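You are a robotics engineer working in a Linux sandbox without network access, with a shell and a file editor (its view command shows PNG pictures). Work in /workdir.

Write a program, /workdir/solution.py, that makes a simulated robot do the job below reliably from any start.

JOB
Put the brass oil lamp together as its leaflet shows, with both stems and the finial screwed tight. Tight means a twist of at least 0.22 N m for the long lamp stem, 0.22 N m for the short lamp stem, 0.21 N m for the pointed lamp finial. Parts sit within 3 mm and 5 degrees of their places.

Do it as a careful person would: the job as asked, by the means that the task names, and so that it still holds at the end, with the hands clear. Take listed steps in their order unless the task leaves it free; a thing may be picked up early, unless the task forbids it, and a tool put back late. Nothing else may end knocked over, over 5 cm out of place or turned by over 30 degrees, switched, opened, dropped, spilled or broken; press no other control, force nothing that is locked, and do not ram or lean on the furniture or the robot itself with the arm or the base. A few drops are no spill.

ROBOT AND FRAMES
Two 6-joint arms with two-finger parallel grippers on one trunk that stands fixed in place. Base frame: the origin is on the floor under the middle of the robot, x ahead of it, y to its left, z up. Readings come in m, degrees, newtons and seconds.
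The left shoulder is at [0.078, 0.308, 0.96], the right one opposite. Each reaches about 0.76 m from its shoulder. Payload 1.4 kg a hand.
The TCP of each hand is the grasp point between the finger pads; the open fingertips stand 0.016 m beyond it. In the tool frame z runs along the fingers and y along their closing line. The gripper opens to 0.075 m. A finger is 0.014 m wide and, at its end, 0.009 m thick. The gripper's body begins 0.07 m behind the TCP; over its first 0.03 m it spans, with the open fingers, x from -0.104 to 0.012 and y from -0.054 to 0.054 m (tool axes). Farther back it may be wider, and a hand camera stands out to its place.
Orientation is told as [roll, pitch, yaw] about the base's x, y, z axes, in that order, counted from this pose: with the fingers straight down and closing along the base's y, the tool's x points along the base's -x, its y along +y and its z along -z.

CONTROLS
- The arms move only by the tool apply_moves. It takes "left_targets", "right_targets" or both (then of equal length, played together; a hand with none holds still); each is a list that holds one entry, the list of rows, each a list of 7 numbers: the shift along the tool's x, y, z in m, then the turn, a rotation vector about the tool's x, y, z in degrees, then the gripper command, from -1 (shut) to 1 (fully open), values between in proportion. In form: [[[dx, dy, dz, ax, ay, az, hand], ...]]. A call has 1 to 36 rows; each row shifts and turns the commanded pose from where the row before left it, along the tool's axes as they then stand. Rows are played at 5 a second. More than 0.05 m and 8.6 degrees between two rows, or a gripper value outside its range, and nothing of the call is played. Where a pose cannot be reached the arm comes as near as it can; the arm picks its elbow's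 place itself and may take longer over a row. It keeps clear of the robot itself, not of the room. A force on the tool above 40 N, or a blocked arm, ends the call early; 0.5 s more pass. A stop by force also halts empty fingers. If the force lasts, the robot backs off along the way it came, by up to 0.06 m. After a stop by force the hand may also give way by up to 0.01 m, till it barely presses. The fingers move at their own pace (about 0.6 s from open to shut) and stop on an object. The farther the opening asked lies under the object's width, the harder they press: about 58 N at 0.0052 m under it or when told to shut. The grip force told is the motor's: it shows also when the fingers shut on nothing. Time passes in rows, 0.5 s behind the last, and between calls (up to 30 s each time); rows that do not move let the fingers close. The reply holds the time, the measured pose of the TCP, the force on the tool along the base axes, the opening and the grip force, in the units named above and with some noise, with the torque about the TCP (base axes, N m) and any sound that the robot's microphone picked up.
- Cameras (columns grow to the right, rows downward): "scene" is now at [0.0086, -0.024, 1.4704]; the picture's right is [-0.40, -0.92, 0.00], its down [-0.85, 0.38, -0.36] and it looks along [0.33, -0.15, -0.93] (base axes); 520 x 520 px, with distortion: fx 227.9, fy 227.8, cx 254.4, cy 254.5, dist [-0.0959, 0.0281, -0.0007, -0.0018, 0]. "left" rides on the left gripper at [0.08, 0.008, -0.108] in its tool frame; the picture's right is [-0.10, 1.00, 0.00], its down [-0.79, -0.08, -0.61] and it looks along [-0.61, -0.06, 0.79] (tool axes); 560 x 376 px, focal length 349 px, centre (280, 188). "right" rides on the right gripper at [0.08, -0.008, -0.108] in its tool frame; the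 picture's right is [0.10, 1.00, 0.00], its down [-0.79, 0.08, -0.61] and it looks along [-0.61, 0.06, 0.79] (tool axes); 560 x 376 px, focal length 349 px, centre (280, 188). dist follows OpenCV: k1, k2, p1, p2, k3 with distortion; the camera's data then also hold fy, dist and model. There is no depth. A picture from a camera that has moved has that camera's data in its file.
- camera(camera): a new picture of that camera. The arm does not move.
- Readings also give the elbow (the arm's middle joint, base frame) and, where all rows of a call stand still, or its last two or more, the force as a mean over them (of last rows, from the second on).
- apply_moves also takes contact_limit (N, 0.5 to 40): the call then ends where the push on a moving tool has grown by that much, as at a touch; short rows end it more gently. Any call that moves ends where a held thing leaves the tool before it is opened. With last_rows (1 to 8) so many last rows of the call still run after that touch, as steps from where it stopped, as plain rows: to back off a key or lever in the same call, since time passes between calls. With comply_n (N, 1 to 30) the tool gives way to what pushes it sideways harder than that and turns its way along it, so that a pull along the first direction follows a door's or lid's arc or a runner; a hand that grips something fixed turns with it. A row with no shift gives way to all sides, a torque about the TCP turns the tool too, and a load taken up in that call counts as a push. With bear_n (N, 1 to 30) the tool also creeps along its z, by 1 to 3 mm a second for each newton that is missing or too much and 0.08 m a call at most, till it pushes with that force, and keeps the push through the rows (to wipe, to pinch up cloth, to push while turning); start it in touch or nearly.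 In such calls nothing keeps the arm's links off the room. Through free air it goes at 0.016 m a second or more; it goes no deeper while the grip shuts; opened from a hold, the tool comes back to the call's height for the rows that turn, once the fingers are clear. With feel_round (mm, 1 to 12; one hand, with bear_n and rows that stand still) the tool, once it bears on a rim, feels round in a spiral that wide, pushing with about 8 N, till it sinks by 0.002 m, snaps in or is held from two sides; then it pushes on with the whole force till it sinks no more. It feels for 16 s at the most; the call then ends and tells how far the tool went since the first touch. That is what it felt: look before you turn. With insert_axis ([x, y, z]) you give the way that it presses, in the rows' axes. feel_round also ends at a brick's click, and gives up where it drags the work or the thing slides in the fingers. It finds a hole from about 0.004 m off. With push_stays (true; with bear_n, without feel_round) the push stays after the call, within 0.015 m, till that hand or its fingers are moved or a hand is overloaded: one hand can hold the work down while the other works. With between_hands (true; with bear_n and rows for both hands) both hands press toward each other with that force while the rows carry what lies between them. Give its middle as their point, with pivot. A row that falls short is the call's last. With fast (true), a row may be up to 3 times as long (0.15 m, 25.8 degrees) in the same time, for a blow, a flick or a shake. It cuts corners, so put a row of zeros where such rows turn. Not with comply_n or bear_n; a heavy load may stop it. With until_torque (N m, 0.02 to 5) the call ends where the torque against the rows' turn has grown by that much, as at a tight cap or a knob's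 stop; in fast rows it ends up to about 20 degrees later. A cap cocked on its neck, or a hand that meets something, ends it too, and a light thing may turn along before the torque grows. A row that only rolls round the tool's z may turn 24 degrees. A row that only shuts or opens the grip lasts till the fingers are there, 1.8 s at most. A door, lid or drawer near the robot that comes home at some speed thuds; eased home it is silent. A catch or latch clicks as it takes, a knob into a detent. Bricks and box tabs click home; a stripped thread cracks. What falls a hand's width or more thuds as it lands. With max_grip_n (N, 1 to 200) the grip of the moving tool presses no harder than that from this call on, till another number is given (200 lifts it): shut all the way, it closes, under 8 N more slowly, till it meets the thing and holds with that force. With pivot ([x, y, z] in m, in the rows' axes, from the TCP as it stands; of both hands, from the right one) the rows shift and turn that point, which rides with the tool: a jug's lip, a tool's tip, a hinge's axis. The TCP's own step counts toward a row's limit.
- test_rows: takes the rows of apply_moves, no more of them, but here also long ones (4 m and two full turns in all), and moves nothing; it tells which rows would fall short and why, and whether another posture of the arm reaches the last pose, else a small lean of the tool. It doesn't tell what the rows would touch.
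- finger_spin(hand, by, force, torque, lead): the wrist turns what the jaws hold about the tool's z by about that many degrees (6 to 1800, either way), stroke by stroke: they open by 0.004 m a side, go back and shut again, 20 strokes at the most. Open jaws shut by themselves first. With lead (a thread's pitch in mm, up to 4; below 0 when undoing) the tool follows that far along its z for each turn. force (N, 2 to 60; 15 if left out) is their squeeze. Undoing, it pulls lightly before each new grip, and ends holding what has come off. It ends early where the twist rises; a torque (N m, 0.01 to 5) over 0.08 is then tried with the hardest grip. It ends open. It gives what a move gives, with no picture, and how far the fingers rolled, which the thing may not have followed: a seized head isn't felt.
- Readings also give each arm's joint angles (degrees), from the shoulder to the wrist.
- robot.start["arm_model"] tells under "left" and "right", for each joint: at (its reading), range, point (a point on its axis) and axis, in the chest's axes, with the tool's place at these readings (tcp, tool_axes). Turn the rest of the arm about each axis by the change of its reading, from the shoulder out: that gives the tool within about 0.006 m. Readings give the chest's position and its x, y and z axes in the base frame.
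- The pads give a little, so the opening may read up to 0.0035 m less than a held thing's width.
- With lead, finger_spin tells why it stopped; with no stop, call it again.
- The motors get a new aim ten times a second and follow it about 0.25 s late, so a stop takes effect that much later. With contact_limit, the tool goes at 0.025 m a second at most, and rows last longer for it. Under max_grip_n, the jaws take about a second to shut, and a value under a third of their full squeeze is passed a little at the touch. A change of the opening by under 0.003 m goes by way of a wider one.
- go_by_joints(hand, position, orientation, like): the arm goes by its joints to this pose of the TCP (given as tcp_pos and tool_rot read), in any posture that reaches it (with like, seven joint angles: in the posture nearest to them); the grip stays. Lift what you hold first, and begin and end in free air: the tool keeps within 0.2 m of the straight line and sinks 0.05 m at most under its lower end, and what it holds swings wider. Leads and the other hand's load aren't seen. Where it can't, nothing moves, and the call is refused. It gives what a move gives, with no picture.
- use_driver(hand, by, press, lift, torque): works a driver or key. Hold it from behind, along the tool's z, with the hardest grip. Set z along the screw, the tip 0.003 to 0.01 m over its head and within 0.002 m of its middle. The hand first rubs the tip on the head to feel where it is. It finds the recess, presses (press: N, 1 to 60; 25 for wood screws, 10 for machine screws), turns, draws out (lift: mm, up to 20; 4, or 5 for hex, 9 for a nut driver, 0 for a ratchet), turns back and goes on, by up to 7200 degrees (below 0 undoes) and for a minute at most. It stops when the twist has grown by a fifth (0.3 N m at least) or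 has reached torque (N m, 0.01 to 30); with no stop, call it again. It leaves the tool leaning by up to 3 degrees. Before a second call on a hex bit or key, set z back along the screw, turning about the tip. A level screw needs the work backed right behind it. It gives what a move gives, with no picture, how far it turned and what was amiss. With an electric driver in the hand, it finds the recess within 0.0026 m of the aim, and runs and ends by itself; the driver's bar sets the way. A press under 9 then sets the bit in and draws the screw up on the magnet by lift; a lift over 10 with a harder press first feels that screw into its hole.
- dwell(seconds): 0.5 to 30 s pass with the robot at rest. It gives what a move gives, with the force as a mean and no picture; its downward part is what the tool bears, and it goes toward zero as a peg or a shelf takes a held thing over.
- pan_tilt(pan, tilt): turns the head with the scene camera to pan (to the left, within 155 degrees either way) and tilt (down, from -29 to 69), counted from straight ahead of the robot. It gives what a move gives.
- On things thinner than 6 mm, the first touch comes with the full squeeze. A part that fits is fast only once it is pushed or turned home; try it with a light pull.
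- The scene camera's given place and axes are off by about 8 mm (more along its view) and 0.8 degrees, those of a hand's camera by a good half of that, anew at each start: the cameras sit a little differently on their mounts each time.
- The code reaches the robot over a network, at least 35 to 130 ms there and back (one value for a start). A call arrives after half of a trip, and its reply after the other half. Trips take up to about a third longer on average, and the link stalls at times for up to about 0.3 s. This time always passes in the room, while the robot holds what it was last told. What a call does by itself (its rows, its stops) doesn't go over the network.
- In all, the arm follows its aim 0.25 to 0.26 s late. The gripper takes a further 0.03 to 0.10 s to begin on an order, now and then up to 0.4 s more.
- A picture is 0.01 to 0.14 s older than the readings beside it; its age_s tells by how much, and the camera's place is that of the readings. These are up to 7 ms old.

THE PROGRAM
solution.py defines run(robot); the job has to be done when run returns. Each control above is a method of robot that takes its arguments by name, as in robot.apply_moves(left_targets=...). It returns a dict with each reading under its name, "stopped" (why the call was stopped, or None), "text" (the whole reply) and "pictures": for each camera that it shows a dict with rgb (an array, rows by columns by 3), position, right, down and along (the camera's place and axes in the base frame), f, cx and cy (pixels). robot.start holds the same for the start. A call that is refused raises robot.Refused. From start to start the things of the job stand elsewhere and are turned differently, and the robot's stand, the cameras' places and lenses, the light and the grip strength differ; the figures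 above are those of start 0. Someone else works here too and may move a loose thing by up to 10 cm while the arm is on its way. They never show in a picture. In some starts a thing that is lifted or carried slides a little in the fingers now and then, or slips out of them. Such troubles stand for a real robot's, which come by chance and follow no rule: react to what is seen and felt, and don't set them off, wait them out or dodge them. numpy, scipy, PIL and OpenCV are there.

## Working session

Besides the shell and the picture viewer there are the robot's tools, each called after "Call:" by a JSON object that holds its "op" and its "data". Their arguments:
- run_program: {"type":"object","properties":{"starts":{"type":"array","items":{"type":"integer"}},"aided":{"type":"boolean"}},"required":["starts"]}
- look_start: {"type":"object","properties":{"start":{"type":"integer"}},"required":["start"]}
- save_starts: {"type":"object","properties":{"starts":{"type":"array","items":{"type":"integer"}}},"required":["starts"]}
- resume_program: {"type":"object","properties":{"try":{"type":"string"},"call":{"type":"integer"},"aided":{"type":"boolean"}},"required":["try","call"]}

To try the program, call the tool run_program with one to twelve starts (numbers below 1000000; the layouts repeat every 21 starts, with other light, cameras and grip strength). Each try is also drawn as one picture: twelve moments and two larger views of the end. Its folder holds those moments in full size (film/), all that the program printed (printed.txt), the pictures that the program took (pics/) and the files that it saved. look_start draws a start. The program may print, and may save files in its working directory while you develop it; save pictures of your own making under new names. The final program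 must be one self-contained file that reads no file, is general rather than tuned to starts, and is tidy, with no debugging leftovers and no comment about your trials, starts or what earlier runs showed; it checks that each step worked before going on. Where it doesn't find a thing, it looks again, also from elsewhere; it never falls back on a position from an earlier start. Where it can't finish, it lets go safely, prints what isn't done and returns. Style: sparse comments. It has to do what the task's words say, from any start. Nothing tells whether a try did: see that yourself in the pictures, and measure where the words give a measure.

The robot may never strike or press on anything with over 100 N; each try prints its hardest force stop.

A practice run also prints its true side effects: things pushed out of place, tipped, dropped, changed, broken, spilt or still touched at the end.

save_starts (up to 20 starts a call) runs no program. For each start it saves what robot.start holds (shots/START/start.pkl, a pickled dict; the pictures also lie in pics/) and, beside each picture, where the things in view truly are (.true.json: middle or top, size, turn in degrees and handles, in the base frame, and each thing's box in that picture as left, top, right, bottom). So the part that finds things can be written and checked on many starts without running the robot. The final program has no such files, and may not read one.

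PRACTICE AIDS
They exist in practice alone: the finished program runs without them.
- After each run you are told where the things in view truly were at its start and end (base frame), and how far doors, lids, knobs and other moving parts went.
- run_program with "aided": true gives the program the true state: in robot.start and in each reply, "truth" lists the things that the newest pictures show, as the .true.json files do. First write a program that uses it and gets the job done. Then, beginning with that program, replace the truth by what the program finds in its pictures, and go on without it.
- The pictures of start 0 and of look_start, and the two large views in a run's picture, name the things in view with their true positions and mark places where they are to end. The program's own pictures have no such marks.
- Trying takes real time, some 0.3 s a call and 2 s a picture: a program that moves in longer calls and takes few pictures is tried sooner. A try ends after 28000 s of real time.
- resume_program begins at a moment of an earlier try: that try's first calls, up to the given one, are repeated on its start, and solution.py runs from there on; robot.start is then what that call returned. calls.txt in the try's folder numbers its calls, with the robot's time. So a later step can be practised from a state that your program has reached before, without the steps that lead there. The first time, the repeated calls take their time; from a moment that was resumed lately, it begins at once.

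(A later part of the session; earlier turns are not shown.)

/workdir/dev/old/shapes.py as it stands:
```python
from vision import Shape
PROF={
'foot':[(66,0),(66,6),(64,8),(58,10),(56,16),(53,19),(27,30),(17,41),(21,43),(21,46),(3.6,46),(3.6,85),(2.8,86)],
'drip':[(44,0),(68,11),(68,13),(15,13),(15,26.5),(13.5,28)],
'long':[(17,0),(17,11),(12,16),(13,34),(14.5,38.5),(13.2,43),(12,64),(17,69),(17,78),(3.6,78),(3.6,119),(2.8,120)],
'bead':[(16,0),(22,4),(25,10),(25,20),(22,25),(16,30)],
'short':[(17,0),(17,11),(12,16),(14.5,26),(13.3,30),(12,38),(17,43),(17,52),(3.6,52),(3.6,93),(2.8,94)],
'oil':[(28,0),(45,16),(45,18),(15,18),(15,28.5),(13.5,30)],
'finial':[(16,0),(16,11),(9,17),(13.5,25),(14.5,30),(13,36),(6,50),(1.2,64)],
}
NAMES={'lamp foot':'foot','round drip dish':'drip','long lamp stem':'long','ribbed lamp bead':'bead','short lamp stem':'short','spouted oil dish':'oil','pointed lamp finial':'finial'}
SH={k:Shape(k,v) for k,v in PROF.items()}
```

```bash
cd /workdir/dev; cat track.py; cat shapes.py
```

```text
from motion import *

# The edge of one finger as its hand's camera sees it, from the outer base round the tip; y counts from the pad.
FINGER = np.array([(9.6, 27.1, -69.5), (7.7, 6.6, -15.3), (6.7, 2.3, 13.2), (5.3, 0, 13.5), (-7.3, 0, 13),
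                   (-44, 0, -40.7)]) / 1000
RAIL = np.array([(10, -80, -63), (10, 80, -63), (10, 80, -100), (10, -80, -100)]) / 1000
FINGER_BALLS = np.array([(3, 2.5, 11, 3.5), (-4, 2.5, 11, 3.5), (3, 3.5, 3, 4), (-7, 3.5, 3, 4), (2, 4.5, -7, 5),
                         (-12, 4.5, -7, 5), (1, 6, -18, 6), (-18, 6, -18, 6), (0, 9, -31, 9), (-26, 8, -31, 8),
                         (-2, 12, -48, 12), (-40, 11, -48, 11), (-2, 15, -63, 12), (-70, 12, -62, 12)]) / 1000
BODY_BALLS = np.array([(x, y, -80, 18) for x in (-88, -48, -5) for y in (-38, 0, 38)]
                      + [(-44, 0, z, 32) for z in (-115, -150, -185)]
                      + [(x, 0, -108, 10) for x in (10, 32, 54)]) / 1000
CAMERA_BALL = 0.019


class Estimate:
    """All that is uncertain, with its covariance."""

    def __init__(self):
        self.x, self.P = np.zeros(0), np.zeros((0, 0))

    def add(self, sigma):
        slot = np.arange(len(sigma)) + len(self.x)
        self.x, self.P = np.r_[self.x, np.zeros(len(slot))], np.pad(self.P, (0, len(slot)))
        self.reset(slot, sigma)
        return slot

    def reset(self, slot, sigma):
        self.x[slot] = self.P[slot] = self.P[:, slot] = 0
        self.loosen(slot, sigma)

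    def loosen(self, slot, sigma):
        self.P[slot, slot] += np.square(sigma)

    def step(self, prior, info, J, r, weight, scale):
        """Moves x so that the residuals r + J dx shrink, sparing outliers; returns the new information."""
        dx = np.zeros(len(self.x))
        for spread in (4, 2, 1, 1):
            w = weight / (1 + ((r + J @ dx) / (spread * scale)) ** 2)
            H = J.T @ (J * w[:, None]) + info
            dx = np.linalg.solve(H, -J.T @ (w * r) - info @ (self.x - prior))
        self.x = self.x + dx
        return H


def twists(point, axes):
    """Twists about the origin for shifts along the axes and turns about them through the point."""
    return np.block([[axes, np.cross(point, axes.T).T], [np.zeros((3, 3)), axes]])


class Frame:
    """An uncertain pose that rides on a parent."""

    def __init__(self, estimate):
        self.estimate, self.slot = estimate, estimate.add(np.ones(6))
        self.parent, self.origin, self.axes = None, np.zeros(3), np.eye(3)

    def carrier(self):
        if self.parent is None:
            return np.zeros(3), np.eye(3), np.zeros((6, len(self.estimate.x)))
        return self.parent.state()

    def attach(self, parent, p, R, shift, tilt):
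        self.parent = parent
        at, axes, _ = self.carrier()
        self.origin, self.axes = (p - at) @ axes, axes.T @ R
        self.estimate.reset(self.slot, np.r_[np.ones(3) * shift, np.ones(3) * np.radians(tilt)])

    def state(self):
        """Place, axes, and the twist that each number of the estimate gives them."""
        p, R, T = self.carrier()
        x = self.estimate.x[self.slot]
        p, R = p + R @ (self.origin + self.axes @ x[:3]), R @ self.axes
        T[:, self.slot] = twists(p, R)
        return p, R @ turn(x[3:]), T


class Part(Frame):
    """A part of the lamp; its frame lies where the fingers take it."""

    def __init__(self, estimate, shape):
        super().__init__(estimate)
        self.shape, self.known, self.mounted = shape, False, False

    def put(self, parent, body, shift, tilt):
        self.attach(parent, body.at(self.shape.grip), frame(body.axis, toward(0)), shift, tilt)
        self.known = True

    def loosen(self, shift, tilt=0.0):
        self.estimate.loosen(self.slot, np.r_[np.ones(3) * shift, np.ones(3) * np.radians(tilt)])

    def body(self):
        p, R, _ = self.state()
        return Body(self.shape, p - self.shape.grip * R[:, 2], R[:, 2])

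    @property
    def whole(self):
        """The part that stands for all that is fixed together with this one."""
        return self.parent if self.mounted else self

    @property
    def found(self):
        return self.known and (self.parent.known if isinstance(self.parent, Part) else True)


class Limb:
    """An arm as it truly stands: its readings corrected for joint offsets, sag and the place of its stand."""

    SAG = np.radians([0, 0.03, 0.15, 0.22, 0.28, 0])

    def __init__(self, start, name, estimate):
        self.name, self.estimate = name, estimate
        model = start['arm_model'][name]
        self.chain = Chain(model, np.array(start['chest position']))
        self.offsets = estimate.add(np.radians([1.0, 1.0, 1.3, 2.5, 2.5, 3.5]))
        self.play = estimate.add(np.ones(6))
        self.sag = estimate.add(np.radians([0.001, 0.03, 0.06, 0.12, 0.15, 0.001]))
        self.stand = estimate.add([0.008, 0.006, 0.005, 0.008, 0.016, 0.0002])
        self.payload, self.camera_fitted = 0.0, False
        self.note(start)
        view = View(start['pictures'][name])
        axes = Rotation.from_matrix(np.array(model['tool_axes']).T).as_matrix()
        self.mount = (view.eye - start[name + '_tcp_pos']) @ axes, axes.T @ view.R
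        self.camera = Frame(estimate)
        p, R = self.pose()
        self.camera.attach(self, p + R @ self.mount[0], R @ self.mount[1], 0.005, 0.45)

    def note(self, reply):
        self.reading = {key[len(self.name) + 1:]: np.array(value, float) for key, value in reply.items()
                        if key.startswith(self.name + '_')}
        self.opening = float(self.reading['opening'])
        R = Rotation.from_euler('xyz', self.reading['tool_rot'], degrees=True).as_matrix() @ TOOL_DOWN
        self.joints = self.chain.inverse(self.reading['tcp_pos'], R)[0]

    def note_view(self, view):
        R = view.R @ self.mount[1].T
        self.joints = self.chain.inverse(view.eye - R @ self.mount[0], R)[0]
        self.estimate.reset(self.play, np.radians([0.08, 0.06, 0.08, 0.1, 0.1, 0.1]))

    def errors(self, joints):
        x = self.estimate.x
        return x[self.offsets] + x[self.play] + (self.SAG + x[self.sag]) * self.chain.loads(joints, self.payload)

    def truly(self, joints):
        """The true pose of the tool and the joints' places and axes, at these readings."""
        p, R, points, axes = self.chain.forward(joints + self.errors(joints))
        x, base = self.estimate.x[self.stand], self.chain.base
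        tilt = turn(x[3:])
        return (p - base) @ tilt.T + base + x[:3], tilt @ R, (points - base) @ tilt.T + base + x[:3], axes @ tilt.T

    def pose(self):
        return self.truly(self.joints)[:2]

    def solve(self, p, R):
        """The readings at which the tool truly has this pose, and their least distance in degrees from a limit."""
        x, base = self.estimate.x[self.stand], self.chain.base
        tilt = turn(x[3:])
        joints, short = self.chain.inverse((p - base - x[:3]) @ tilt + base, tilt.T @ R)
        joints = joints - self.errors(joints - self.errors(joints))
        slack = np.degrees(np.minimum(joints - self.chain.low, self.chain.high - joints)).min(axis=-1)
        return joints, np.minimum(slack, np.minimum(-1000 * short, np.degrees(joints[..., 2]) - 10))

    def state(self):
        p, R, points, axes = self.truly(self.joints)
        T = np.zeros((6, len(self.estimate.x)))
        T[:, self.offsets] = T[:, self.play] = np.c_[np.cross(points, axes), axes].T
        T[:, self.sag] = T[:, self.offsets] * self.chain.loads(self.joints, self.payload)
        T[:, self.stand] = twists(self.chain.base, np.eye(3))
        return p, R, T

    def balls(self, joints, opening):
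        """Centres and radii of balls that fill the fingers, the gripper and the arm."""
        p, R, points, _ = self.truly(joints)
        finger = FINGER_BALLS + [0, opening / 2, 0, 0]
        eye = self.mount[0] + self.mount[1] @ (self.estimate.x[self.camera.slot[:3]] - [0, 0, 0.004])
        tool = np.vstack([finger, finger * [1, -1, 1, 1], BODY_BALLS, [*eye, CAMERA_BALL]])
        shoulder, elbow, knuckle, wrist = np.moveaxis(points[..., 1:5, :], -2, 0)
        motor = wrist + 0.065 * np.cross(unit(wrist - knuckle), np.cross(UP, unit((wrist - shoulder) * [1, 1, 0])))
        links = np.stack([motor] + [knuckle + s * (elbow - knuckle) for s in np.linspace(0, 1, 6)]
                         + [elbow + s * (shoulder - elbow) for s in (0.25, 0.5)], axis=-2)
        centres = np.concatenate([p[..., None, :] + tool[:, :3] @ np.swapaxes(R, -1, -2), links], axis=-2)
        return centres, np.r_[tool[:, 3], [0.04] * 6, [0.05] * 3]

    def fingers(self):
        p, R = self.pose()
        return [p + ((FINGER + [0, self.opening / 2, 0]) * [1, side, 1]) @ R.T for side in (-1, 1)]
from vision import *

FOOT = Shape('lamp foot', [(65.7, 0), (65.7, 6.9), (63.3, 9.5), (57, 10), (56.5, 15), (53.8, 17.4), (39.2, 23.3),
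                           (26.6, 29.5), (20.9, 35.9), (17, 41), (21.5, 41.4), (21.5, 45.5), (3.9, 45.5), (3.9, 84),
                           (2.4, 86)], seat=46, grip=46, width=43)
DRIP = Shape('drip dish', [(45.8, 0), (56.8, 3.8), (68, 9.7), (68, 11.9), (66, 11.9), (46, 3), (15.3, 3), (15.3, 26.8),
                           (13.7, 28)], seat=28, grip=23, width=30)
LONG = Shape('long stem', [(17.2, 0), (17.2, 12.5), (11.8, 16.3), (13.5, 34), (15.2, 38.7), (13.4, 43.3), (12, 64.2),
                           (17, 70.3), (17, 77.8), (3.9, 77.8), (3.9, 118.3), (2.6, 120)],
             seat=78, grip=73, width=34, tight=0.22)
BEAD = Shape('bead', [(17, 0), (23.5, 5.4), (25.3, 9), (25.3, 19.8), (22.5, 23.6), (15.4, 30)],
             seat=30, grip=21, width=50)
SHORT = Shape('short stem', [(17.3, 0), (17.3, 12.4), (11.8, 16.3), (13.5, 21.7), (15.3, 25.8), (13.5, 30),
                             (12.1, 38.2), (16.9, 44), (16.9, 51.7), (3.9, 51.7), (3.9, 92.1), (2.4, 94)],
              seat=52, grip=47, width=34, tight=0.22)
OIL = Shape('oil dish', [(31.4, 0), (38.3, 6.7), (45.3, 14.2), (45.3, 17.1), (42.5, 17.1), (29, 3), (15.2, 3),
                         (15.2, 28.6), (14.4, 30)], seat=30, grip=26, width=30, spouts=55.5)
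FINIAL = Shape('finial', [(16.2, 0), (16.2, 11.9), (8.1, 18.5), (12.9, 26), (14.7, 30.6), (13.6, 34.8), (5.3, 50.7),
                          (1, 64)], seat=64, grip=20, width=31, tight=0.21)
LEAFLET_ORDER = [FOOT, DRIP, LONG, BEAD, SHORT, OIL, FINIAL]
```

```bash
cd /workdir/dev; cat finder.py
```

```text
from track import *


class Sight:
    """Finds the parts in pictures and keeps the estimate in line with what the cameras show."""

    def __init__(self, robot, estimate, arms):
        self.robot, self.estimate, self.arms = robot, estimate, arms
        self.parts = [Part(estimate, shape) for shape in LEAFLET_ORDER]
        self.head = Frame(estimate)
        self.head.attach(None, np.zeros(3), np.eye(3), [0.006, 0.006, 0.01], 0.8)
        self.top = Frame(estimate)
        self.on_table = self.on_bare = self.in_room = None

    @property
    def table(self):
        return self.top.origin[2] + self.estimate.x[self.top.slot[2]]

    def take(self, name):
        picture = self.robot.camera(camera=name)['pictures'][name]
        return self.prepare(View(picture), name)

    def prepare(self, view, name):
        """Puts the view at its estimated pose and marks what the arms hide."""
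        if name in self.arms:
            self.arms[name].note_view(view)
            view.camera = self.arms[name].camera
        else:
            self.head.origin, self.head.axes = view.eye, view.R
            view.camera = self.head
        view.eye, view.R, _ = view.camera.state()
        for arm in self.arms.values():
            if arm.name == name:
                for finger in arm.fingers():
                    px = view.project(np.vstack([finger, 2 * finger[5] - finger[4], 1.5 * finger[0] - finger[1] / 2]))
                    cv2.fillPoly(view.hidden, [np.round(px).astype(np.int32)], 1)
                p, R = arm.pose()
                cv2.fillPoly(view.hidden, [np.round(view.project(p + RAIL @ R.T)).astype(np.int32)], 2)
                view.hidden[:] = cv2.dilate(view.hidden, np.ones((7, 7), np.uint8))
        for arm in self.arms.values():
            if arm.name != name:
                centres, radii = arm.balls(arm.joints, arm.opening)
                depths = (centres - view.eye) @ view.R[:, 2]
                for px, radius, depth in zip(view.project(centres), radii, depths):
                    if depth > 0.05 and view.inside(px, -200):
                        cv2.circle(view.hidden, (int(px[0]), int(px[1])), int(view.f * (radius + 0.006) / depth), 2, -1)
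        return view

    def outlines(self, view, parts):
        """For each part in view: its outline's pixels and normals, and how they move with the estimate."""
        view.eye, view.R, moves = view.camera.state()
        arm = view.camera.parent
        if arm:
            p, R = arm.pose()
            view.jaws = p, R[:, 1], arm.opening / 2
        states = {part: part.state() for part in parts}
        bodies = {part: Body(part.shape, p - part.shape.grip * R[:, 2], R[:, 2]) for part, (p, R, _) in states.items()}
        cover = view.mask(bodies.values())
        found = {}
        for part in parts:
            pts, px, normals = view.outline(bodies[part], cover)
            if len(pts) >= 6:
                found[part] = px, normals, view.slopes(pts, px, normals) @ (states[part][2] - moves)
        return found

    def spread(self, J):
        return np.sqrt(np.max(np.sum((J @ self.estimate.P) * J, axis=1)))

    def fit(self, view, parts):
        """Fits the estimate to the parts' edges; returns each part's share of fitting edge, and the information."""
        estimate = self.estimate
        prior, info = estimate.x.copy(), np.linalg.inv(estimate.P)
        found = self.outlines(view, parts)
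        if not found:
            return {}, info
        spread = {part: self.spread(J) for part, (_, _, J) in found.items()}
        if min(spread.values()) > 6:
            px, normals, J = (np.vstack(column) for column in zip(*found.values()))
            shift = view.best_shift(px, normals, min(3 * np.median(list(spread.values())), 75))
            estimate.step(prior, info, J, -normals @ shift, np.full(len(J), 2 / len(J)), 100)
            found = self.outlines(view, parts)
        if max(spread.values()) > 2.5 and found:
            rows = []
            for part, (px, normals, J) in found.items():
                reach = np.clip(3 * spread.get(part, 0), 2, 18 if min(spread.values()) > 6 else 40)
                rows.append((J, -normals @ view.best_shift(px, normals, reach), np.full(len(J), min(0.05, 2 / len(J)))))
            estimate.step(prior, info, *(np.concatenate(column) for column in zip(*rows)), 3)
        support, H = {}, info
        for reach in (8, 6, 4, 3, 2.5) if max(spread.values()) > 2.5 else (5, 3, 2.5):
            rows, support = [], {}
            for part, (px, normals, J) in self.outlines(view, parts).items():
                offset, ok = view.edges(px, normals, reach)
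                weight = min(1, 30 / len(px)) * (4.5 / reach) ** 2
                rows.append((J[ok], -offset[ok], np.full(ok.sum(), weight)))
                support[part] = np.mean(ok * np.exp(-(offset / 1.4) ** 2)), len(px)
            if rows:
                H = estimate.step(prior, info, *(np.concatenate(column) for column in zip(*rows)), reach / 4)
        return support, H

    def match(self, view, fresh=()):
        """Updates the estimate from a view, and forgets loose parts that are not in their places."""
        estimate = self.estimate
        prior, parts = estimate.x.copy(), [part for part in self.parts if part.found]
        while True:
            support, H = self.fit(view, parts)
            view.support = support  #dev
            totals = {}
            for part, (share, n) in support.items():
                totals[part.whole] = totals.get(part.whole, 0) + np.array([share * n, n])
            lack = {part: (0.55 if part in fresh else 0.4) - good / n for part, (good, n) in totals.items()}
            worst = max(lack, key=lack.get, default=None)
            if worst is None or lack[worst] < 0:
                break
            if (worst in fresh or totals[worst][1] >= 20) and worst.parent is self.top:
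                worst.known = False
            say('      miss', worst.shape.name, totals[worst], worst in fresh)  #dev
            parts = [part for part in parts if part.whole is not worst]
            estimate.x = prior.copy()
        P = np.linalg.inv(H)
        estimate.P = (P + P.T) / 2
        view.eye, view.R, _ = view.camera.state()
        return {part: share for part, (share, n) in support.items() if n >= 16}

    def look(self, name):
        """Takes a picture; returns for each part in it the share of its outline that is where it should be."""
        view = self.take(name)
        e0, R0 = view.eye, view.R  #dev
        if name in self.arms and not self.arms[name].camera_fitted:
            self.arms[name].camera_fitted = self.fit_fingers(view)
        seen = self.match(view)
        fresh = self.search(view)
        seen = self.match(view, fresh) if fresh else seen
        log_look(self, view, name, e0, R0, fresh)  #dev
        return seen

    def fit_fingers(self, view):
        """Finds how a hand's camera sits on its mount, from the outline of the open fingers."""
        estimate, arm = self.estimate, view.camera.parent
        pts, normals = [], []
        for side, finger in zip((1, -1), arm.fingers()):
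            px = view.project(finger)
            for k, n in enumerate((24, 16, 2, 6, 24)):
                pts += list(finger[k] + (np.arange(n)[:, None] + 1) / (n + 1) * (finger[k + 1] - finger[k]))
                normals += [side * unit(px[k + 1] - px[k])[::-1] * [1, -1]] * n
        pts, normals = np.array(pts), np.array(normals)
        prior, info, slot = estimate.x.copy(), np.linalg.inv(estimate.P), view.camera.slot
        grid = np.stack(np.meshgrid(*[np.arange(-n, n + 1, n / 10) / 1000 for n in (16, 16, 20)]), -1).reshape(-1, 3)
        px = view.project((pts - (grid @ view.R.T)[:, None]).reshape(-1, 3)).reshape(len(grid), -1, 2)
        light = cv2.GaussianBlur(view.tone.sum(axis=2), (0, 0), 2)
        contrast = view.sample(light, px + 2 * normals) - view.sample(light, px - 2 * normals)
        estimate.x[slot[:3]] += grid[np.clip(contrast, -2, 2).sum(axis=1).argmax()]
        for reach in (8, 6, 4, 3, 2, 2):
            view.eye, view.R, moves = view.camera.state()
            px = view.project(pts)
            offset, ok = view.edges(px, normals, reach, dark=True)
            J = view.slopes(pts, px, normals) @ (arm.state()[2] - moves)
            H = estimate.step(prior, info, J[ok], -offset[ok], np.full(ok.sum(), 1.6 / reach ** 2), reach / 4)
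        if np.mean(ok & (np.abs(offset) < 1)) < 0.55:
            estimate.x = prior
            return False
        estimate.P = np.linalg.inv(H)
        return True

    def stand(self, part, body, shift, view=None):
        """Takes a part to rest on the table, where a view shows it."""
        upright = body.axis[2] > 0.999
        part.put(self.top, body, [shift, shift, 1e-4] if upright else shift, 0.03 if upright else 12)
        if view:
            for _, _, J in self.outlines(view, [part]).values():
                self.estimate.P = np.linalg.inv(np.linalg.inv(self.estimate.P) + J.T @ J / len(J))

    def group(self, part, body):
        """The body together with all that is mounted on it."""
        riders = [other for other in self.parts if other.parent is part and other.known]
        return [body] + [Body(other.shape, body.at(other.origin[2] + part.shape.grip - other.shape.grip), body.axis)
                         for other in riders]

    def lay(self, view, evidence, part, axis, box):
        """The place on the table within a box of the picture where a part explains the most brass, and how much."""
        shape = part.shape
        rise = -np.min(shape.rh[:, 1] * axis[2] - shape.rh[:, 0] * np.hypot(*axis[:2])) + shape.middle * axis[2]
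        centre, reach = box[:2] + box[2:] / 2, box[2:] // 2 + 3
        if view.rays(centre)[0, 2] > -0.05:
            return 0, None
        for _ in range(3):
            middle = view.on_level(centre, self.table + rise)[0]
            mask = view.mask(self.group(part, Body(shape, middle - shape.middle * axis, axis)))
            x, y, w, h = cv2.boundingRect(mask)
            if not w:
                return 0, None
            padded = cv2.copyMakeBorder(evidence, *[int(reach[1])] * 2, *[int(reach[0])] * 2, cv2.BORDER_CONSTANT)
            template = cv2.GaussianBlur(mask.astype(np.float32), (0, 0), 0.9)[y:y + h, x:x + w]
            template = np.clip((template - 0.6) / 0.35, 0, 1)
            gains = cv2.matchTemplate(padded[y:y + h + 2 * reach[1], x:x + w + 2 * reach[0]], template, cv2.TM_CCORR)
            _, gain, _, spot = cv2.minMaxLoc(gains + np.sum(template * (1 - template)))
            centre, reach = centre + spot - reach, np.array([3, 3])
        middle = view.on_level(centre, self.table + rise)[0]
        if gain < 0.3 * template.sum() or np.hypot(*middle[:2]) > 1.0:
            return 0, None
        return gain, Body(shape, middle - shape.middle * axis, axis)

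    def candidates(self, view, parts):
        """Ways to explain brass that no known part explains, the best first."""
        cover = view.mask([part.body() for part in self.parts if part.found])
        evidence = (2 * view.brass - 1) * (cv2.dilate(cover, np.ones((3, 3), np.uint8)) + view.hidden == 0)
        solid = cv2.morphologyEx((evidence > 0).astype(np.uint8), cv2.MORPH_OPEN, np.ones((3, 3), np.uint8))
        _, _, boxes, centres = cv2.connectedComponentsWithStats(solid)
        found = []
        for box, spot in zip(boxes[1:], view.on_level(centres, self.table + 0.02)[1:]):
            area = box[4] * (np.linalg.norm(spot - view.eye) / view.f) ** 2
            if np.hypot(*spot[:2]) > 1.1 or (self.on_table and self.on_table(spot) < -0.1):
                continue
            for part in parts:
                if area > 0.25 * part.shape.radius ** 2 + 1e-4:
                    for axis in part.shape.rests:
                        gain, body = self.lay(view, evidence, part, axis, box[:4])
                        if body and (not self.on_table or self.on_table(body.at(part.shape.middle)) > -0.012):
                            found.append((gain * (1 if axis[2] == 1 else 0.9), part, body))
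        return sorted(found, key=lambda item: -item[0])

    def search(self, view):
        """Looks in a view for the parts whose places are not known; returns those that it found."""
        fresh = []
        while lost := [part for part in self.parts if not part.known]:
            found = self.candidates(view, lost)
            if not found:
                break
            _, part, body = found[0]
            self.stand(part, body, 0.1, view)
            fresh.append(part)
        return fresh

    def first_sight(self, view):
        """Finds the table's height and extent and the parts on it, in a view from the head."""
        foot, dish = self.parts[:2]
        tries = []
        for height in np.arange(0.6, 0.91, 0.025):
            self.top.attach(None, height * UP, np.eye(3), [1e-5, 1e-5, 0.03], 0.001)
            foot.known = dish.known = False
            total = []
            for part in (dish, foot):
                for gain, _, body in self.candidates(view, [part])[:1]:
                    self.stand(part, body, 0.01)
                    total.append((gain, body.base))
            if len(total) == 2:
                tries.append((total[0][0] + total[1][0], height, total[0][1], total[1][1]))
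        foot.known = dish.known = False
        if not tries:
            return False
        _, height, a, b = max(tries, key=lambda item: item[0])
        self.top.attach(None, height * UP, np.eye(3), [1e-5, 1e-5, 0.03], 0.001)
        prior, fits = self.estimate.x.copy(), []
        for spots in ((a, b), (b, a)):
            for part, spot in zip((foot, dish), spots):
                self.stand(part, Body(part.shape, spot), 0.1, view)
            fits.append((sum(share for share, _ in self.fit(view, [foot, dish])[0].values()), spots))
            self.estimate.x = prior.copy()
        for part, spot in zip((foot, dish), max(fits, key=lambda item: item[0])[1]):
            self.stand(part, Body(part.shape, spot), 0.1, view)
        if len(self.match(view)) < 2:
            foot.known = dish.known = False
            return False
        self.map_table(view)
        self.match(view, self.search(view))
        return True

    def map_table(self, view):
        """Maps the table top by the colour round the parts, and the pale leaflet that stands on it."""
        view.eye, view.R, _ = view.camera.state()
        ground = Plan.points(self.table)
        px = view.project(ground.reshape(-1, 3)).reshape(*ground.shape[:2], 2)
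        colour = np.log(view.sample(cv2.GaussianBlur(view.rgb, (0, 0), 1.2), px) + 4)
        gap = np.min([part.body().gap(ground) for part in self.parts if part.known], axis=0)
        near = (gap > 0.015) & (gap < 0.04)
        green = colour[..., 1] - colour[..., 0]
        green -= np.percentile(green[near], 75)
        shown = view.inside(px, 2) & (ground[..., 0] > 0.15) & (view.sample(view.hidden, px) == 0)
        bare = Plan.patch((green > -0.04) & shown, near)
        top = Plan.rectangle(bare | (gap < 0.01))
        pale = shown & (green < -0.05) & (green > -0.2) & (view.sample(view.brass, px) < 0.3)
        pale &= (Plan(top).depth > 0.02) & (colour.mean(axis=2) > np.median(colour[bare]) - 0.2)
        pale = Plan.patch(pale, top)
        corners, eye = np.argwhere(pale), (view.eye[:2] - Plan.CORNER) / Plan.CELL
        leaflet = Plan.hull(np.vstack([corners, 2 * corners - eye])) if len(corners) > 100 else pale
        self.on_table, self.in_room = Plan(top & ~leaflet), Plan(~leaflet)
        self.on_bare = Plan(top & ~leaflet & ~Plan.patch(top & (green < -0.5), top, 7))


class Plan:
    """An area seen from above; called with points, it tells how far inside they lie."""

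    CELL, CORNER, SIZE = 0.005, np.array([-0.3, -1.0]), np.array([290, 400])

    def __init__(self, area):
        self.depth = (ndimage.distance_transform_edt(area) - ndimage.distance_transform_edt(~area)) * self.CELL

    @classmethod
    def points(cls, z):
        xy = np.moveaxis(np.indices(cls.SIZE), 0, -1) * cls.CELL + cls.CORNER
        return np.dstack([xy, np.full(cls.SIZE, z)])

    @classmethod
    def hull(cls, cells):
        corners = cv2.convexHull(cells[:, ::-1].astype(np.int32))
        return cv2.fillConvexPoly(np.zeros(cls.SIZE, np.uint8), corners, 1) > 0

    @classmethod
    def rectangle(cls, area):
        """The rectangle round an area that runs along most of its edge."""
        edge = np.argwhere(area & ~ndimage.binary_erosion(area))
        a = np.radians(np.arange(0, 90, 0.5))
        axes = np.array([[np.cos(a), np.sin(a)], [-np.sin(a), np.cos(a)]]).transpose(2, 0, 1)
        turned = edge @ axes.transpose(0, 2, 1)
        low, high = turned.min(axis=1, keepdims=True), turned.max(axis=1, keepdims=True)
        k = np.exp(-np.minimum(turned - low, high - turned).min(axis=2) / 2).sum(axis=1).argmax()
        return cls.hull(np.where([[0, 0], [0, 1], [1, 1], [1, 0]], high[k], low[k]) @ axes[k])

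    @staticmethod
    def patch(area, where, width=3):
        """The connected piece of an area, without its thin bits, that has most in common with another."""
        labels = ndimage.label(ndimage.binary_opening(area, np.ones((width, width))))[0]
        return labels == 1 + np.bincount(labels[where], minlength=2)[1:].argmax()

    def __call__(self, points):
        cell = np.clip(np.round((points[..., :2] - self.CORNER) / self.CELL).astype(int), 0, self.SIZE - 1)
        return self.depth[cell[..., 0], cell[..., 1]]
```

```bash
cd /workdir/dev; cat vision.py; cat devlog.py devrun.py e1.py build.py cmd.py mont.py
```

```text
import cv2
import numpy as np
from scipy import ndimage
from scipy.spatial.transform import Rotation

UP = np.array([0.0, 0.0, 1.0])
BRASS_DENSITY = 8500


def unit(v):
    v = np.asarray(v, float)
    return v / np.maximum(np.linalg.norm(v, axis=-1, keepdims=True), 1e-12)


def turn(rotvec):
    return Rotation.from_rotvec(rotvec).as_matrix()


def frame(axis, side):
    """Axes with z along axis and x toward side."""
    x = side - axis * (side @ axis)
    if np.linalg.norm(x) < 1e-6:
        x = np.cross(axis, [0.6, 0.8, 0.1])
    x = unit(x)
    return np.column_stack([x, np.cross(axis, x), axis])


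def rotvec(R):
    return Rotation.from_matrix(R).as_rotvec()


def angle(a, b):
    return np.degrees(np.arccos(np.clip(unit(a) @ unit(b), -1, 1)))


def heading(v):
    return np.degrees(np.arctan2(v[1], v[0]))


def toward(degrees):
    a = np.radians(degrees)
    return np.stack([np.cos(a), np.sin(a), 0 * a], axis=-1)


class Shape:
    """A turned part, given by its outline (radius, height) in mm from the bottom up."""

    MARGIN = 90

    def __init__(self, name, outline, seat, grip, width, tight=0.0, spouts=0):
        self.name, self.tight, self.spouts = name, tight, spouts / 1000
        self.seat, self.grip, self.width = seat / 1000, grip / 1000, width / 1000
        pts = np.array(outline, float) / 1000
        self.rh = np.vstack([[0, pts[0, 1]], pts, [0, pts[-1, 1]]])
        self.radius = max(pts[:, 0].max(), self.spouts)
        self.height = pts[-1, 1]
        self.middle = self.seat / 2
        (r0, h0), (r1, h1) = self.rh[:-1].T, self.rh[1:].T
        self.mass = BRASS_DENSITY * np.pi / 3 * np.sum((r0 * r0 + r0 * r1 + r1 * r1) * (h1 - h0))
        self.rests = [UP]
        solid = self.rh * 1000
        if spouts:
            solid[solid[:, 0] == solid[:, 0].max(), 0] = spouts
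        free = np.ones((int(self.height * 1000) + 2 * self.MARGIN, int(self.radius * 1000) + self.MARGIN), np.uint8)
        cv2.fillPoly(free, [np.round(solid + [0, self.MARGIN]).astype(np.int32)], 0)
        self.gaps = cv2.distanceTransform(free, cv2.DIST_L2, 5) / 1000

    def contour(self, eye, step):
        """Points and tangents where the view from eye = (distance, height) grazes the part."""
        a, b = self.rh[:-1], self.rh[1:]
        d = b - a
        across = d[:, 1] * eye[0]
        across = np.where(np.abs(across) < 1e-12, 1e-12, across)
        c = (d[:, 1] * a[:, 0] + d[:, 0] * (eye[1] - a[:, 1])) / across
        phi = np.arccos(np.clip(c, -1, 1))
        out = []
        for k in range(len(d)):
            length = np.hypot(*d[k])
            if abs(c[k]) < 1 and length > 0.8 * step:
                n = max(1, int(length / step))
                s = (np.arange(n) + 0.5) / n
                out.append(np.c_[a[k] + s[:, None] * d[k], np.full(n, phi[k]), np.tile([*d[k] / length, 0], (n, 1))])
            if k and d[k - 1, 0] * d[k, 1] - d[k - 1, 1] * d[k, 0] > 0:
                n = int(a[k, 0] * abs(phi[k] - phi[k - 1]) / step + 0.5)
                if n:
                    s = (np.arange(n) + 0.5) / n
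                    out.append(np.c_[np.tile(a[k], (n, 1)), phi[k - 1] + s * (phi[k] - phi[k - 1]),
                                     np.tile([0, 0, 1], (n, 1))])
        if not out:
            return np.zeros((0, 3)), np.zeros((0, 3))
        out = np.vstack(out)
        out = np.vstack([out, out * [1, 1, -1, 1, 1, 1]])
        r, h, phi, dr, dh, arc = out.T
        cs, sn = np.cos(phi), np.sin(phi)
        return np.c_[r * cs, r * sn, h], np.c_[dr * cs - arc * sn, dr * sn + arc * cs, dh]


class Body:
    """A shape at a place: base is the middle of its underside."""

    def __init__(self, shape, base, axis=UP):
        self.shape, self.base, self.axis = shape, np.array(base, float), unit(axis)

    def at(self, height):
        return self.base + self.axis * height

    def skin(self):
        """Points all over the part's surface."""
        rh = self.shape.rh
        way = np.r_[0, np.cumsum(np.linalg.norm(np.diff(rh, axis=0), axis=1))]
        s = np.arange(0, way[-1], 0.012)
        rings = np.r_[np.c_[np.interp(s, way, rh[:, 0]), np.interp(s, way, rh[:, 1])],
                      [[self.shape.radius, rh[rh[:, 0].argmax(), 1]], rh[1], rh[-1]]]
        local = np.vstack([r * toward(np.linspace(0, 360, int(r * 450) + 1, endpoint=False)) + h * UP for r, h in rings])
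        return self.base + local @ frame(self.axis, toward(0)).T

    def gap(self, points):
        """Distances of points from the part, capped at the shape's margin."""
        d = points - self.base
        h = d @ self.axis
        r = np.sqrt(np.maximum(np.sum(d * d, axis=-1) - h * h, 0))
        rows, columns = self.shape.gaps.shape
        return self.shape.gaps[np.clip((h * 1000 + Shape.MARGIN + 0.5).astype(int), 0, rows - 1),
                               np.minimum((r * 1000 + 0.5).astype(int), columns - 1)]


class View:
    """A picture with its camera's pose and a map of how brassy each pixel is."""

    RING = np.c_[np.cos(np.arange(40) * np.pi / 20), np.sin(np.arange(40) * np.pi / 20)]

    def __init__(self, pic):
        self.rgb = pic['rgb'].astype(np.float32)
        self.h, self.w = self.rgb.shape[:2]
        self.eye = np.array(pic['position'], float)
        self.R = Rotation.from_matrix(np.array([pic['right'], pic['down'], pic['along']]).T).as_matrix()
        self.f = float(pic['f'])
        self.K = np.array([[self.f, 0, pic['cx'] - 0.5], [0, pic.get('fy', self.f), pic['cy'] - 0.5], [0, 0, 1]])
        self.dist = np.array(pic['dist'], float) if 'dist' in pic else None
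        red, green, blue = cv2.split(cv2.GaussianBlur(self.rgb, (0, 0), 0.6))
        ratio = np.log((np.minimum(red, green) + 4) / (blue + 4))
        self.brass = np.clip((ratio - np.percentile(ratio, 35) - 0.15) / 0.5, 0, 1).astype(np.float32)
        self.tone = np.sqrt(cv2.GaussianBlur(self.rgb, (0, 0), 0.5) + 20)
        self.hidden = np.zeros((self.h, self.w), np.uint8)
        self.jaws = None

    def project(self, points):
        c = (np.atleast_2d(points) - self.eye) @ self.R
        xy = c[:, :2] / np.maximum(c[:, 2:], 0.01)
        if self.dist is not None:
            k1, k2, p1, p2, k3 = self.dist
            x, y = xy.T
            r2 = x * x + y * y
            g = 1 + r2 * (k1 + r2 * (k2 + r2 * k3))
            xy = np.c_[x * g + 2 * p1 * x * y + p2 * (r2 + 2 * x * x), y * g + p1 * (r2 + 2 * y * y) + 2 * p2 * x * y]
        return xy * np.diag(self.K)[:2] + self.K[:2, 2]

    def rays(self, pixels):
        xy = cv2.undistortPoints(np.array(pixels, float).reshape(-1, 1, 2), self.K, self.dist).reshape(-1, 2)
        return unit(np.c_[xy, np.ones(len(xy))] @ self.R.T)

    def on_level(self, pixels, z):
        rays = self.rays(pixels)
        return self.eye + rays * (z - self.eye[2]) / np.minimum(rays[:, 2:], -1e-3)

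    def inside(self, pixels, margin=0):
        u, v = pixels[..., 0], pixels[..., 1]
        return (u >= margin) & (v >= margin) & (u <= self.w - 1 - margin) & (v <= self.h - 1 - margin)

    def sample(self, image, pixels):
        pixels = pixels.astype(np.float32)
        return cv2.remap(image, pixels[..., 0], pixels[..., 1], cv2.INTER_LINEAR, borderMode=cv2.BORDER_REPLICATE)

    def mask(self, bodies):
        image = np.zeros((self.h, self.w), np.uint8)
        for body in bodies:
            rh = body.shape.rh[1:-1]
            ring = self.RING @ frame(body.axis, self.eye - body.base)[:, :2].T
            pts = (body.base + rh[:, None, 1:] * body.axis + rh[:, None, :1] * ring).reshape(-1, 3)
            ahead = (pts - self.eye) @ self.R[:, 2] > 0.02
            px = np.round(np.clip(self.project(pts), -3000, 3000) * 16).astype(np.int32)
            for k in range(len(rh) - 1):
                pair = slice(k * len(ring), (k + 2) * len(ring))
                if ahead[pair].any():
                    cv2.fillConvexPoly(image, cv2.convexHull(px[pair][ahead[pair]]), 1, cv2.LINE_8, 4)
        return image

    def spout_turn(self, body, axes):
        """Five times the angle at which the dish's first spout points."""
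        a = np.arange(120) * np.pi / 60
        ring = np.c_[np.cos(a), np.sin(a)] @ axes[:, :2].T * (body.shape.spouts - 0.005)
        px = self.project(body.at(0.0165) + ring)
        brass = self.sample(self.brass, px[None])[0] * self.inside(px)
        return np.angle(np.sum((brass - np.convolve(np.tile(brass, 3), np.ones(24) / 24, 'same')[120:240])
                               * np.exp(5j * a)))

    def outline(self, body, cover, step=2.5):
        """Points of the body's silhouette that border on no modelled brass, with pixels and outward normals."""
        axes = frame(body.axis, self.eye - body.base)
        eye = (self.eye - body.base) @ axes
        depth = np.linalg.norm(self.eye - body.at(body.shape.middle))
        pts, tangents = body.shape.contour((eye[0], eye[2]), step * depth / self.f)
        if body.shape.spouts and len(pts):
            spout = np.cos(5 * np.arctan2(pts[:, 1], pts[:, 0]) - self.spout_turn(body, axes)) > 0.1
            keep = ~spout | (np.hypot(pts[:, 0], pts[:, 1]) < 0.033)
            pts, tangents = pts[keep], tangents[keep]
        if not len(pts):
            return pts, np.zeros((0, 2)), np.zeros((0, 2))
        pts, tangents = body.base + pts @ axes.T, tangents @ axes.T
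        px = self.project(pts)
        along = unit(self.project(pts + 1e-4 * tangents) - px)
        normals = np.c_[along[:, 1], -along[:, 0]]
        probes = np.round(px[:, None] + np.array([-2.0, 2.0])[None, :, None] * normals[:, None]).astype(int)
        ok = self.inside(px, 4) & ((pts - self.eye) @ self.R[:, 2] > 0.03)
        probes[~ok] = 0
        filled = cover[probes[..., 1], probes[..., 0]]
        normals[filled[:, 1] > 0] *= -1
        ok &= filled[:, 0] != filled[:, 1]
        hidden = self.hidden[probes[..., 1], probes[..., 0]]
        ok &= (hidden < 2).all(axis=1)
        if self.jaws is not None:
            middle, across, half = self.jaws
            ok &= (hidden < 1).all(axis=1) | (np.abs((pts - middle) @ across) < half - 0.002)
        return pts[ok], px[ok], normals[ok]

    def edges(self, px, normals, reach, dark=False):
        """Offsets along the normals to the nearest border of brass or of a dark thing, and whether there is one."""
        s = np.arange(-reach - 2.5, reach + 2.6, 0.5)
        line = px[:, None] + s[None, :, None] * normals[:, None]
        side = np.c_[normals[:, 1], -normals[:, 0]][:, None] * 0.8
        tone = sum(self.sample(self.tone, line + k * side) for k in (-1, 0, 1)) / 3
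        change = tone[:, 5:-3] - tone[:, 3:-5]
        if dark:
            slope = change.sum(axis=2)
            score = (slope * (slope > 0.6))[:, 1:-1]
        else:
            slope = np.linalg.norm(change, axis=2)
            brass = self.sample(self.brass, line)
            drop = brass[:, :-10] - brass[:, 10:]
            score = np.sqrt(slope[:, 1:-1]) * drop * (drop > 0.25) * (1 - brass[:, 10:])
        s = s[5:-5]
        score *= (slope[:, 1:-1] >= slope[:, :-2]) & (slope[:, 1:-1] >= slope[:, 2:]) & self.inside(line[:, 5:-5], 2)
        score /= 1 + (s / reach) ** 2
        best = score.argmax(axis=1)
        rows = np.arange(len(px))
        left, mid, right = (slope[rows, best + k] for k in range(3))
        shift = 0.25 * (left - right) / np.minimum(left - 2 * mid + right, -1e-6)
        return s[best] + np.clip(shift, -0.25, 0.25) + (0 if dark else 0.3), score[rows, best] > 0.1

    def slopes(self, pts, px, normals):
        """How far each point moves along its normal, in pixels, for a twist about the origin."""
        ray = self.rays(px)
        m = unit(np.cross(ray, self.rays(px + np.c_[normals[:, 1], -normals[:, 0]])))
        m /= (np.sum(m * self.rays(px + normals), axis=1) * np.linalg.norm(pts - self.eye, axis=1))[:, None]
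        return np.c_[m, np.cross(pts, m)]

    def best_shift(self, px, normals, reach):
        """The shift in the picture that lays an outline best round brass."""
        step = max(1.5, reach / 14)
        grid = np.arange(-reach, reach + 0.1, step / 1.5)
        shifts = np.stack(np.meshgrid(grid, grid), axis=-1).reshape(-1, 1, 2)
        some = slice(None, None, len(px) // 200 + 1)
        brass = cv2.GaussianBlur(self.brass, (0, 0), step / 2)
        within, beyond = (self.sample(brass, px[some] + k * step * normals[some] + shifts) for k in (-1, 1))
        score = np.mean(within * (1 - beyond), axis=1) - 0.05 * np.sum(shifts[:, 0] ** 2, axis=1) / reach ** 2
        return shifts[score.argmax(), 0]
import pickle, os, time, traceback, sys, types
np.set_printoptions(precision=1, suppress=True, linewidth=200)
TRUE = {'lamp foot':0,'round drip dish':1,'long lamp stem':2,'ribbed lamp bead':3,'short lamp stem':4,'spouted oil dish':5,'pointed lamp finial':6}
LOGF = open('log.txt', 'w')
def say(*a):
    print(*a, file=LOGF, flush=True)
class Recorder:
    def __init__(self, robot):
        self.r, self.start, self.Refused, self.n, self.truth, self.last = robot, robot.start, robot.Refused, 0, {}, robot.start
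        self.calls = []
    def __getattr__(self, k):
        f = getattr(self.r, k)
        def call(**kw):
            r = f(**kw); self.n += 1; self.last = r
            for t in r.get('truth') or []:
                if t['name'] in TRUE:
                    old = self.truth.get(TRUE[t['name']]); self.truth[TRUE[t['name']]] = t
                    if old and np.linalg.norm(np.subtract(old['centre'], t['centre'])) > 0.008 and old['foot_top_z'][0] < 0.732 and t['foot_top_z'][0] < 0.732:
                        say('  [%d] TRUE MOVE' % self.n, t['name'], old['centre'], t['centre'], t['tilt'])
            self.calls.append((k, kw, {a: b for a, b in r.items() if a not in ('pictures', 'truth')}, dict(self.truth)))
            if r.get('stopped'): say('  [%d] %s stopped: %s' % (self.n, k, r['stopped'][:150]))
            tx = r.get('text', '')
            for line in tx.split('\n'):
                if any(w in line.lower() for w in ('sound', 'heard', 'thud', 'crack', 'click', 'short of', 'fell short')): say('  [%d] TEXT' % self.n, line[:200])
            return r
        return call
def draw(S, v, name):
    im = np.clip(v.rgb[:, :, ::-1] * 1.4, 0, 255).astype(np.uint8).copy()
    for part, (px, n, J) in S.outlines(v, [p for p in S.parts if p.found]).items():
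        off, ok = v.edges(px, n, 3)
        for p, o, k in zip(px, off, ok):
            cv2.circle(im, (int(round(p[0])), int(round(p[1]))), 0, (0, 255, 0) if k and abs(o) < 0.8 else ((255, 255, 0) if k else (0, 0, 255)), -1)
    cv2.imwrite(name + '.jpg', im, [cv2.IMWRITE_JPEG_QUALITY, 92])
def log_look(S, v, name, e0, R0, fresh):
    say('[%d] look' % S.robot.n, name, (v.eye - e0) * 1000, np.degrees(rotvec(v.R @ R0.T)), ' '.join('%s %.2f/%d' % (p.shape.name[:4], a, n) for p, (a, n) in v.support.items()), ['FRESH ' + p.shape.name for p in fresh] or '')
    draw(S, v, 'd%03d' % S.robot.n)
def state(J, tag, arm):
    r = arm.reading; p, R = arm.pose(); a, A = arm.aimed()
    say('[%d] %s t=%.0f' % (J.robot.n, tag, arm.reply['time_s']), 'tcp', p * 1000, 'aim-', (a - p) * 1000, np.degrees(rotvec(A @ R.T)), 'F', r['force'], 'M', r['moment'].tolist(), 'op %.1f' % (arm.opening * 1000), 'g', r['grasp_force'])
def true_of(J, part):
    t = J.robot.truth.get(J.parts.index(part))
    return t and (t['centre'], t['yaw'], t['tilt'])
def tell(J, *parts):
    for p in parts:
        b = p.body(); say('     ', b.shape.name, 'mid', b.at(b.shape.height / 2) * 1000, 'tilt', np.degrees(b.axis[:2]), p.known, 'true', true_of(J, p))
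def in_hand(J, arm):
    b = arm.held.body(); p, R = arm.pose(); say('      in hand', (b.at(b.shape.grip) - p) @ R * 1000, 'lean %.1f side %.1f' % (np.degrees(np.arctan2(-(b.axis @ R)[0], -(b.axis @ R)[2])), np.degrees((b.axis @ R)[1])), 'op %.1f' % (arm.opening * 1000))
def checkpoint(self, name):
    robot = self.robot; say('CHECKPOINT', name, robot.n)
    for o in (self, self.sight, *self.arms.values()): o.robot = None
    pickle.dump((robot.n, self), open(name + '.pkl', 'wb'))
    for o in (self, self.sight, *self.arms.values()): o.robot = robot
def load(robot, path):
    n, self = pickle.load(open(path, 'rb')); robot.n = n
    for o in (self, self.sight, *self.arms.values()): o.robot = robot
    return self
def main(robot):
    J = Job(robot); J.build(); print('DONE t=%.0f' % J.arms['right'].reply['time_s'])
def run(robot):
    robot = Recorder(robot)
    m = sys.modules['sol'] = types.ModuleType('sol'); m.__dict__.update(globals())
    for c in list(globals().values()):
        if isinstance(c, type) and c.__module__ == __name__: c.__module__ = 'sol'
    try: main(robot)
    except Exception as e: say(traceback.format_exc()); print('EXC', repr(e)[:100])
    pickle.dump(robot.calls, open('calls.pkl', 'wb'))
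def main(robot):
    J = load(robot, '/workdir/runs/013_start0/drip.pkl'); part = J.parts[1]
    for part in J.parts[1:3]:
      arm = J.fetch(part); yaw = J.hover(arm, part); tip = J.tip_height(part); A = np.array([toward(yaw), toward(yaw + 90)])
      def over(h, d=0, by=0): p, R = J.carrying(arm, J.on_lamp(part, h), yaw + by); return p + d, R
      def off(): return '%s h %4.1f' % (A @ (part.body().base - J.foot.body().at(tip)) * 1000, (J.height(part) - tip) * 1000)
      trials = [[0, 0], [0, 1], [0, -1], [-1.5, 0], [1.5, 0], [0, 0], [-3, 0.5], [-1.5, -1], [0, 2], [0, 0], [-1, 0]]
      for n, d0 in enumerate(trials):
        d = (np.array(d0) + [-3, 0]) @ A / 1000
        for k, above in enumerate((0.008, 0.004, 0.002)):
            arm.nudge(*over(tip + above, d))
        a = off(); p, R = over(tip, d); s = np.arange(1, 37) / 36
        path = p + np.c_[0.002 * s, 0.002 * np.sin(2 * np.pi * 4.5 * s), -0.001 - 0.005 * s] @ np.vstack([A, UP])
        res = []
        for chunk in (path[:12], path[12:24], path[24:]):
            arm.drive(arm.solve(chunk, np.array([R] * 12))[0]); res.append(off())
        F = np.r_[A @ arm.reading['force'], arm.reading['force'][2]]
        J.check_load(arm); bb = part.body(); p, R = arm.pose()
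        say('TRY', d0, a, '|', *res, 'F', F, '|', off(), 'lean %.1f' % np.degrees(np.arctan2(-(bb.axis @ R)[0], -(bb.axis @ R)[2])), true_of(J, part)[::2])
        if n < len(trials) - 1: p, R = arm.pose(); arm.line(p + (tip + 0.012 - J.height(part)) * UP, R, 0.005); J.check_load(arm)
      if part.shape.tight: break
      arm.line(*over(J.seat_height(part) - 0.001), 0.003, contact_limit=12); say('seat', off()); J.let_go(arm, J.foot); J.back_off(arm); J.check_seat(part); checkpoint(J, 'long')
import sys,re
out=[]
for f in sys.argv[1:]:
    t=open('/workdir/dev/'+f).read()
    t=re.sub(r'^from (vision|motion|shapes|parts|hands|job|finder|track|devlog) import .*\n','',t,flags=re.M)
    out.append(t.strip('\n'))
open('/workdir/solution.py','w').write('\n\n\n'.join(out)+'\n')
import sys,pickle
from u1 import *
run=sys.argv[1];a,b=int(sys.argv[2]),int(sys.argv[3])
calls=pickle.load(open(f'../runs/{run}/calls.pkl','rb'))
st,E,arms,S=setup(0);arm=arms['right'];ch=arm.chain
def pose(r): return np.array(r['right_tcp_pos']),Rotation.from_euler('xyz',r['right_tool_rot'],degrees=True).as_matrix()@TOOL_DOWN
n0=int(sys.argv[4]) if len(sys.argv)>4 else 0
last=None
np.set_printoptions(precision=1)
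for i,(k,kw,r,tr) in enumerate(calls):
    n=i+1+n0
    if k!='apply_moves' or 'right_targets' not in kw: continue
    p,R=pose(r)
    if last is not None and a<=n<=b:
        q,Q=last
        for row in kw['right_targets'][0]: q=q+Q@row[:3];Q=Q@turn(np.radians(row[3:6]))
        j0=ch.inverse(*last)[0]
        print(n,'t',r['time_s'],len(kw['right_targets'][0]),'cmd',(q-last[0])*1000,'%.1f'%(angle(Q[:,2],-UP)-angle(last[1][:,2],-UP)),np.degrees(ch.inverse(q,Q)[0]-j0)[1:4],'| got',(p-last[0])*1000,'%.1f'%(angle(R[:,2],-UP)-angle(last[1][:,2],-UP)),np.degrees(ch.inverse(p,R)[0]-j0)[1:4],'lean %.1f'%angle(R[:,2],-UP),'F',r['right_force'],'STOP' if r['stopped'] else '',tr.get(1,{}).get('tilt'))
    last=p,R
import sys, cv2, numpy as np
def mont(files,cols=2,scale=1.0,rot=True,out='/workdir/dev/v.png',gain=1.0):
    ims=[]
    for f in files:
        im=cv2.imread(f) if isinstance(f,str) else f
        if rot and im.shape[0]!=im.shape[1]: im=cv2.rotate(im,cv2.ROTATE_180)
        im=cv2.resize(im,None,fx=scale,fy=scale,interpolation=cv2.INTER_CUBIC)
        im=np.clip(im*gain,0,255).astype(np.uint8)
        if isinstance(f,str): cv2.putText(im,f.split('/')[-1][:-4],(3,14),0,0.5,(0,255,255),1)
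        ims.append(im)
    h=max(i.shape[0] for i in ims);w=max(i.shape[1] for i in ims)
    ims=[np.pad(i,((0,h-i.shape[0]),(0,w-i.shape[1]),(0,0))) for i in ims]
    while len(ims)%cols: ims.append(np.zeros_like(ims[0]))
    cv2.imwrite(out,np.vstack([np.hstack(ims[i:i+cols]) for i in range(0,len(ims),cols)]))
if __name__=='__main__':
    mont(sys.argv[3:],int(sys.argv[1]),float(sys.argv[2]),gain=1.0 if sys.argv[3].endswith("jpg") else 1.4)
```

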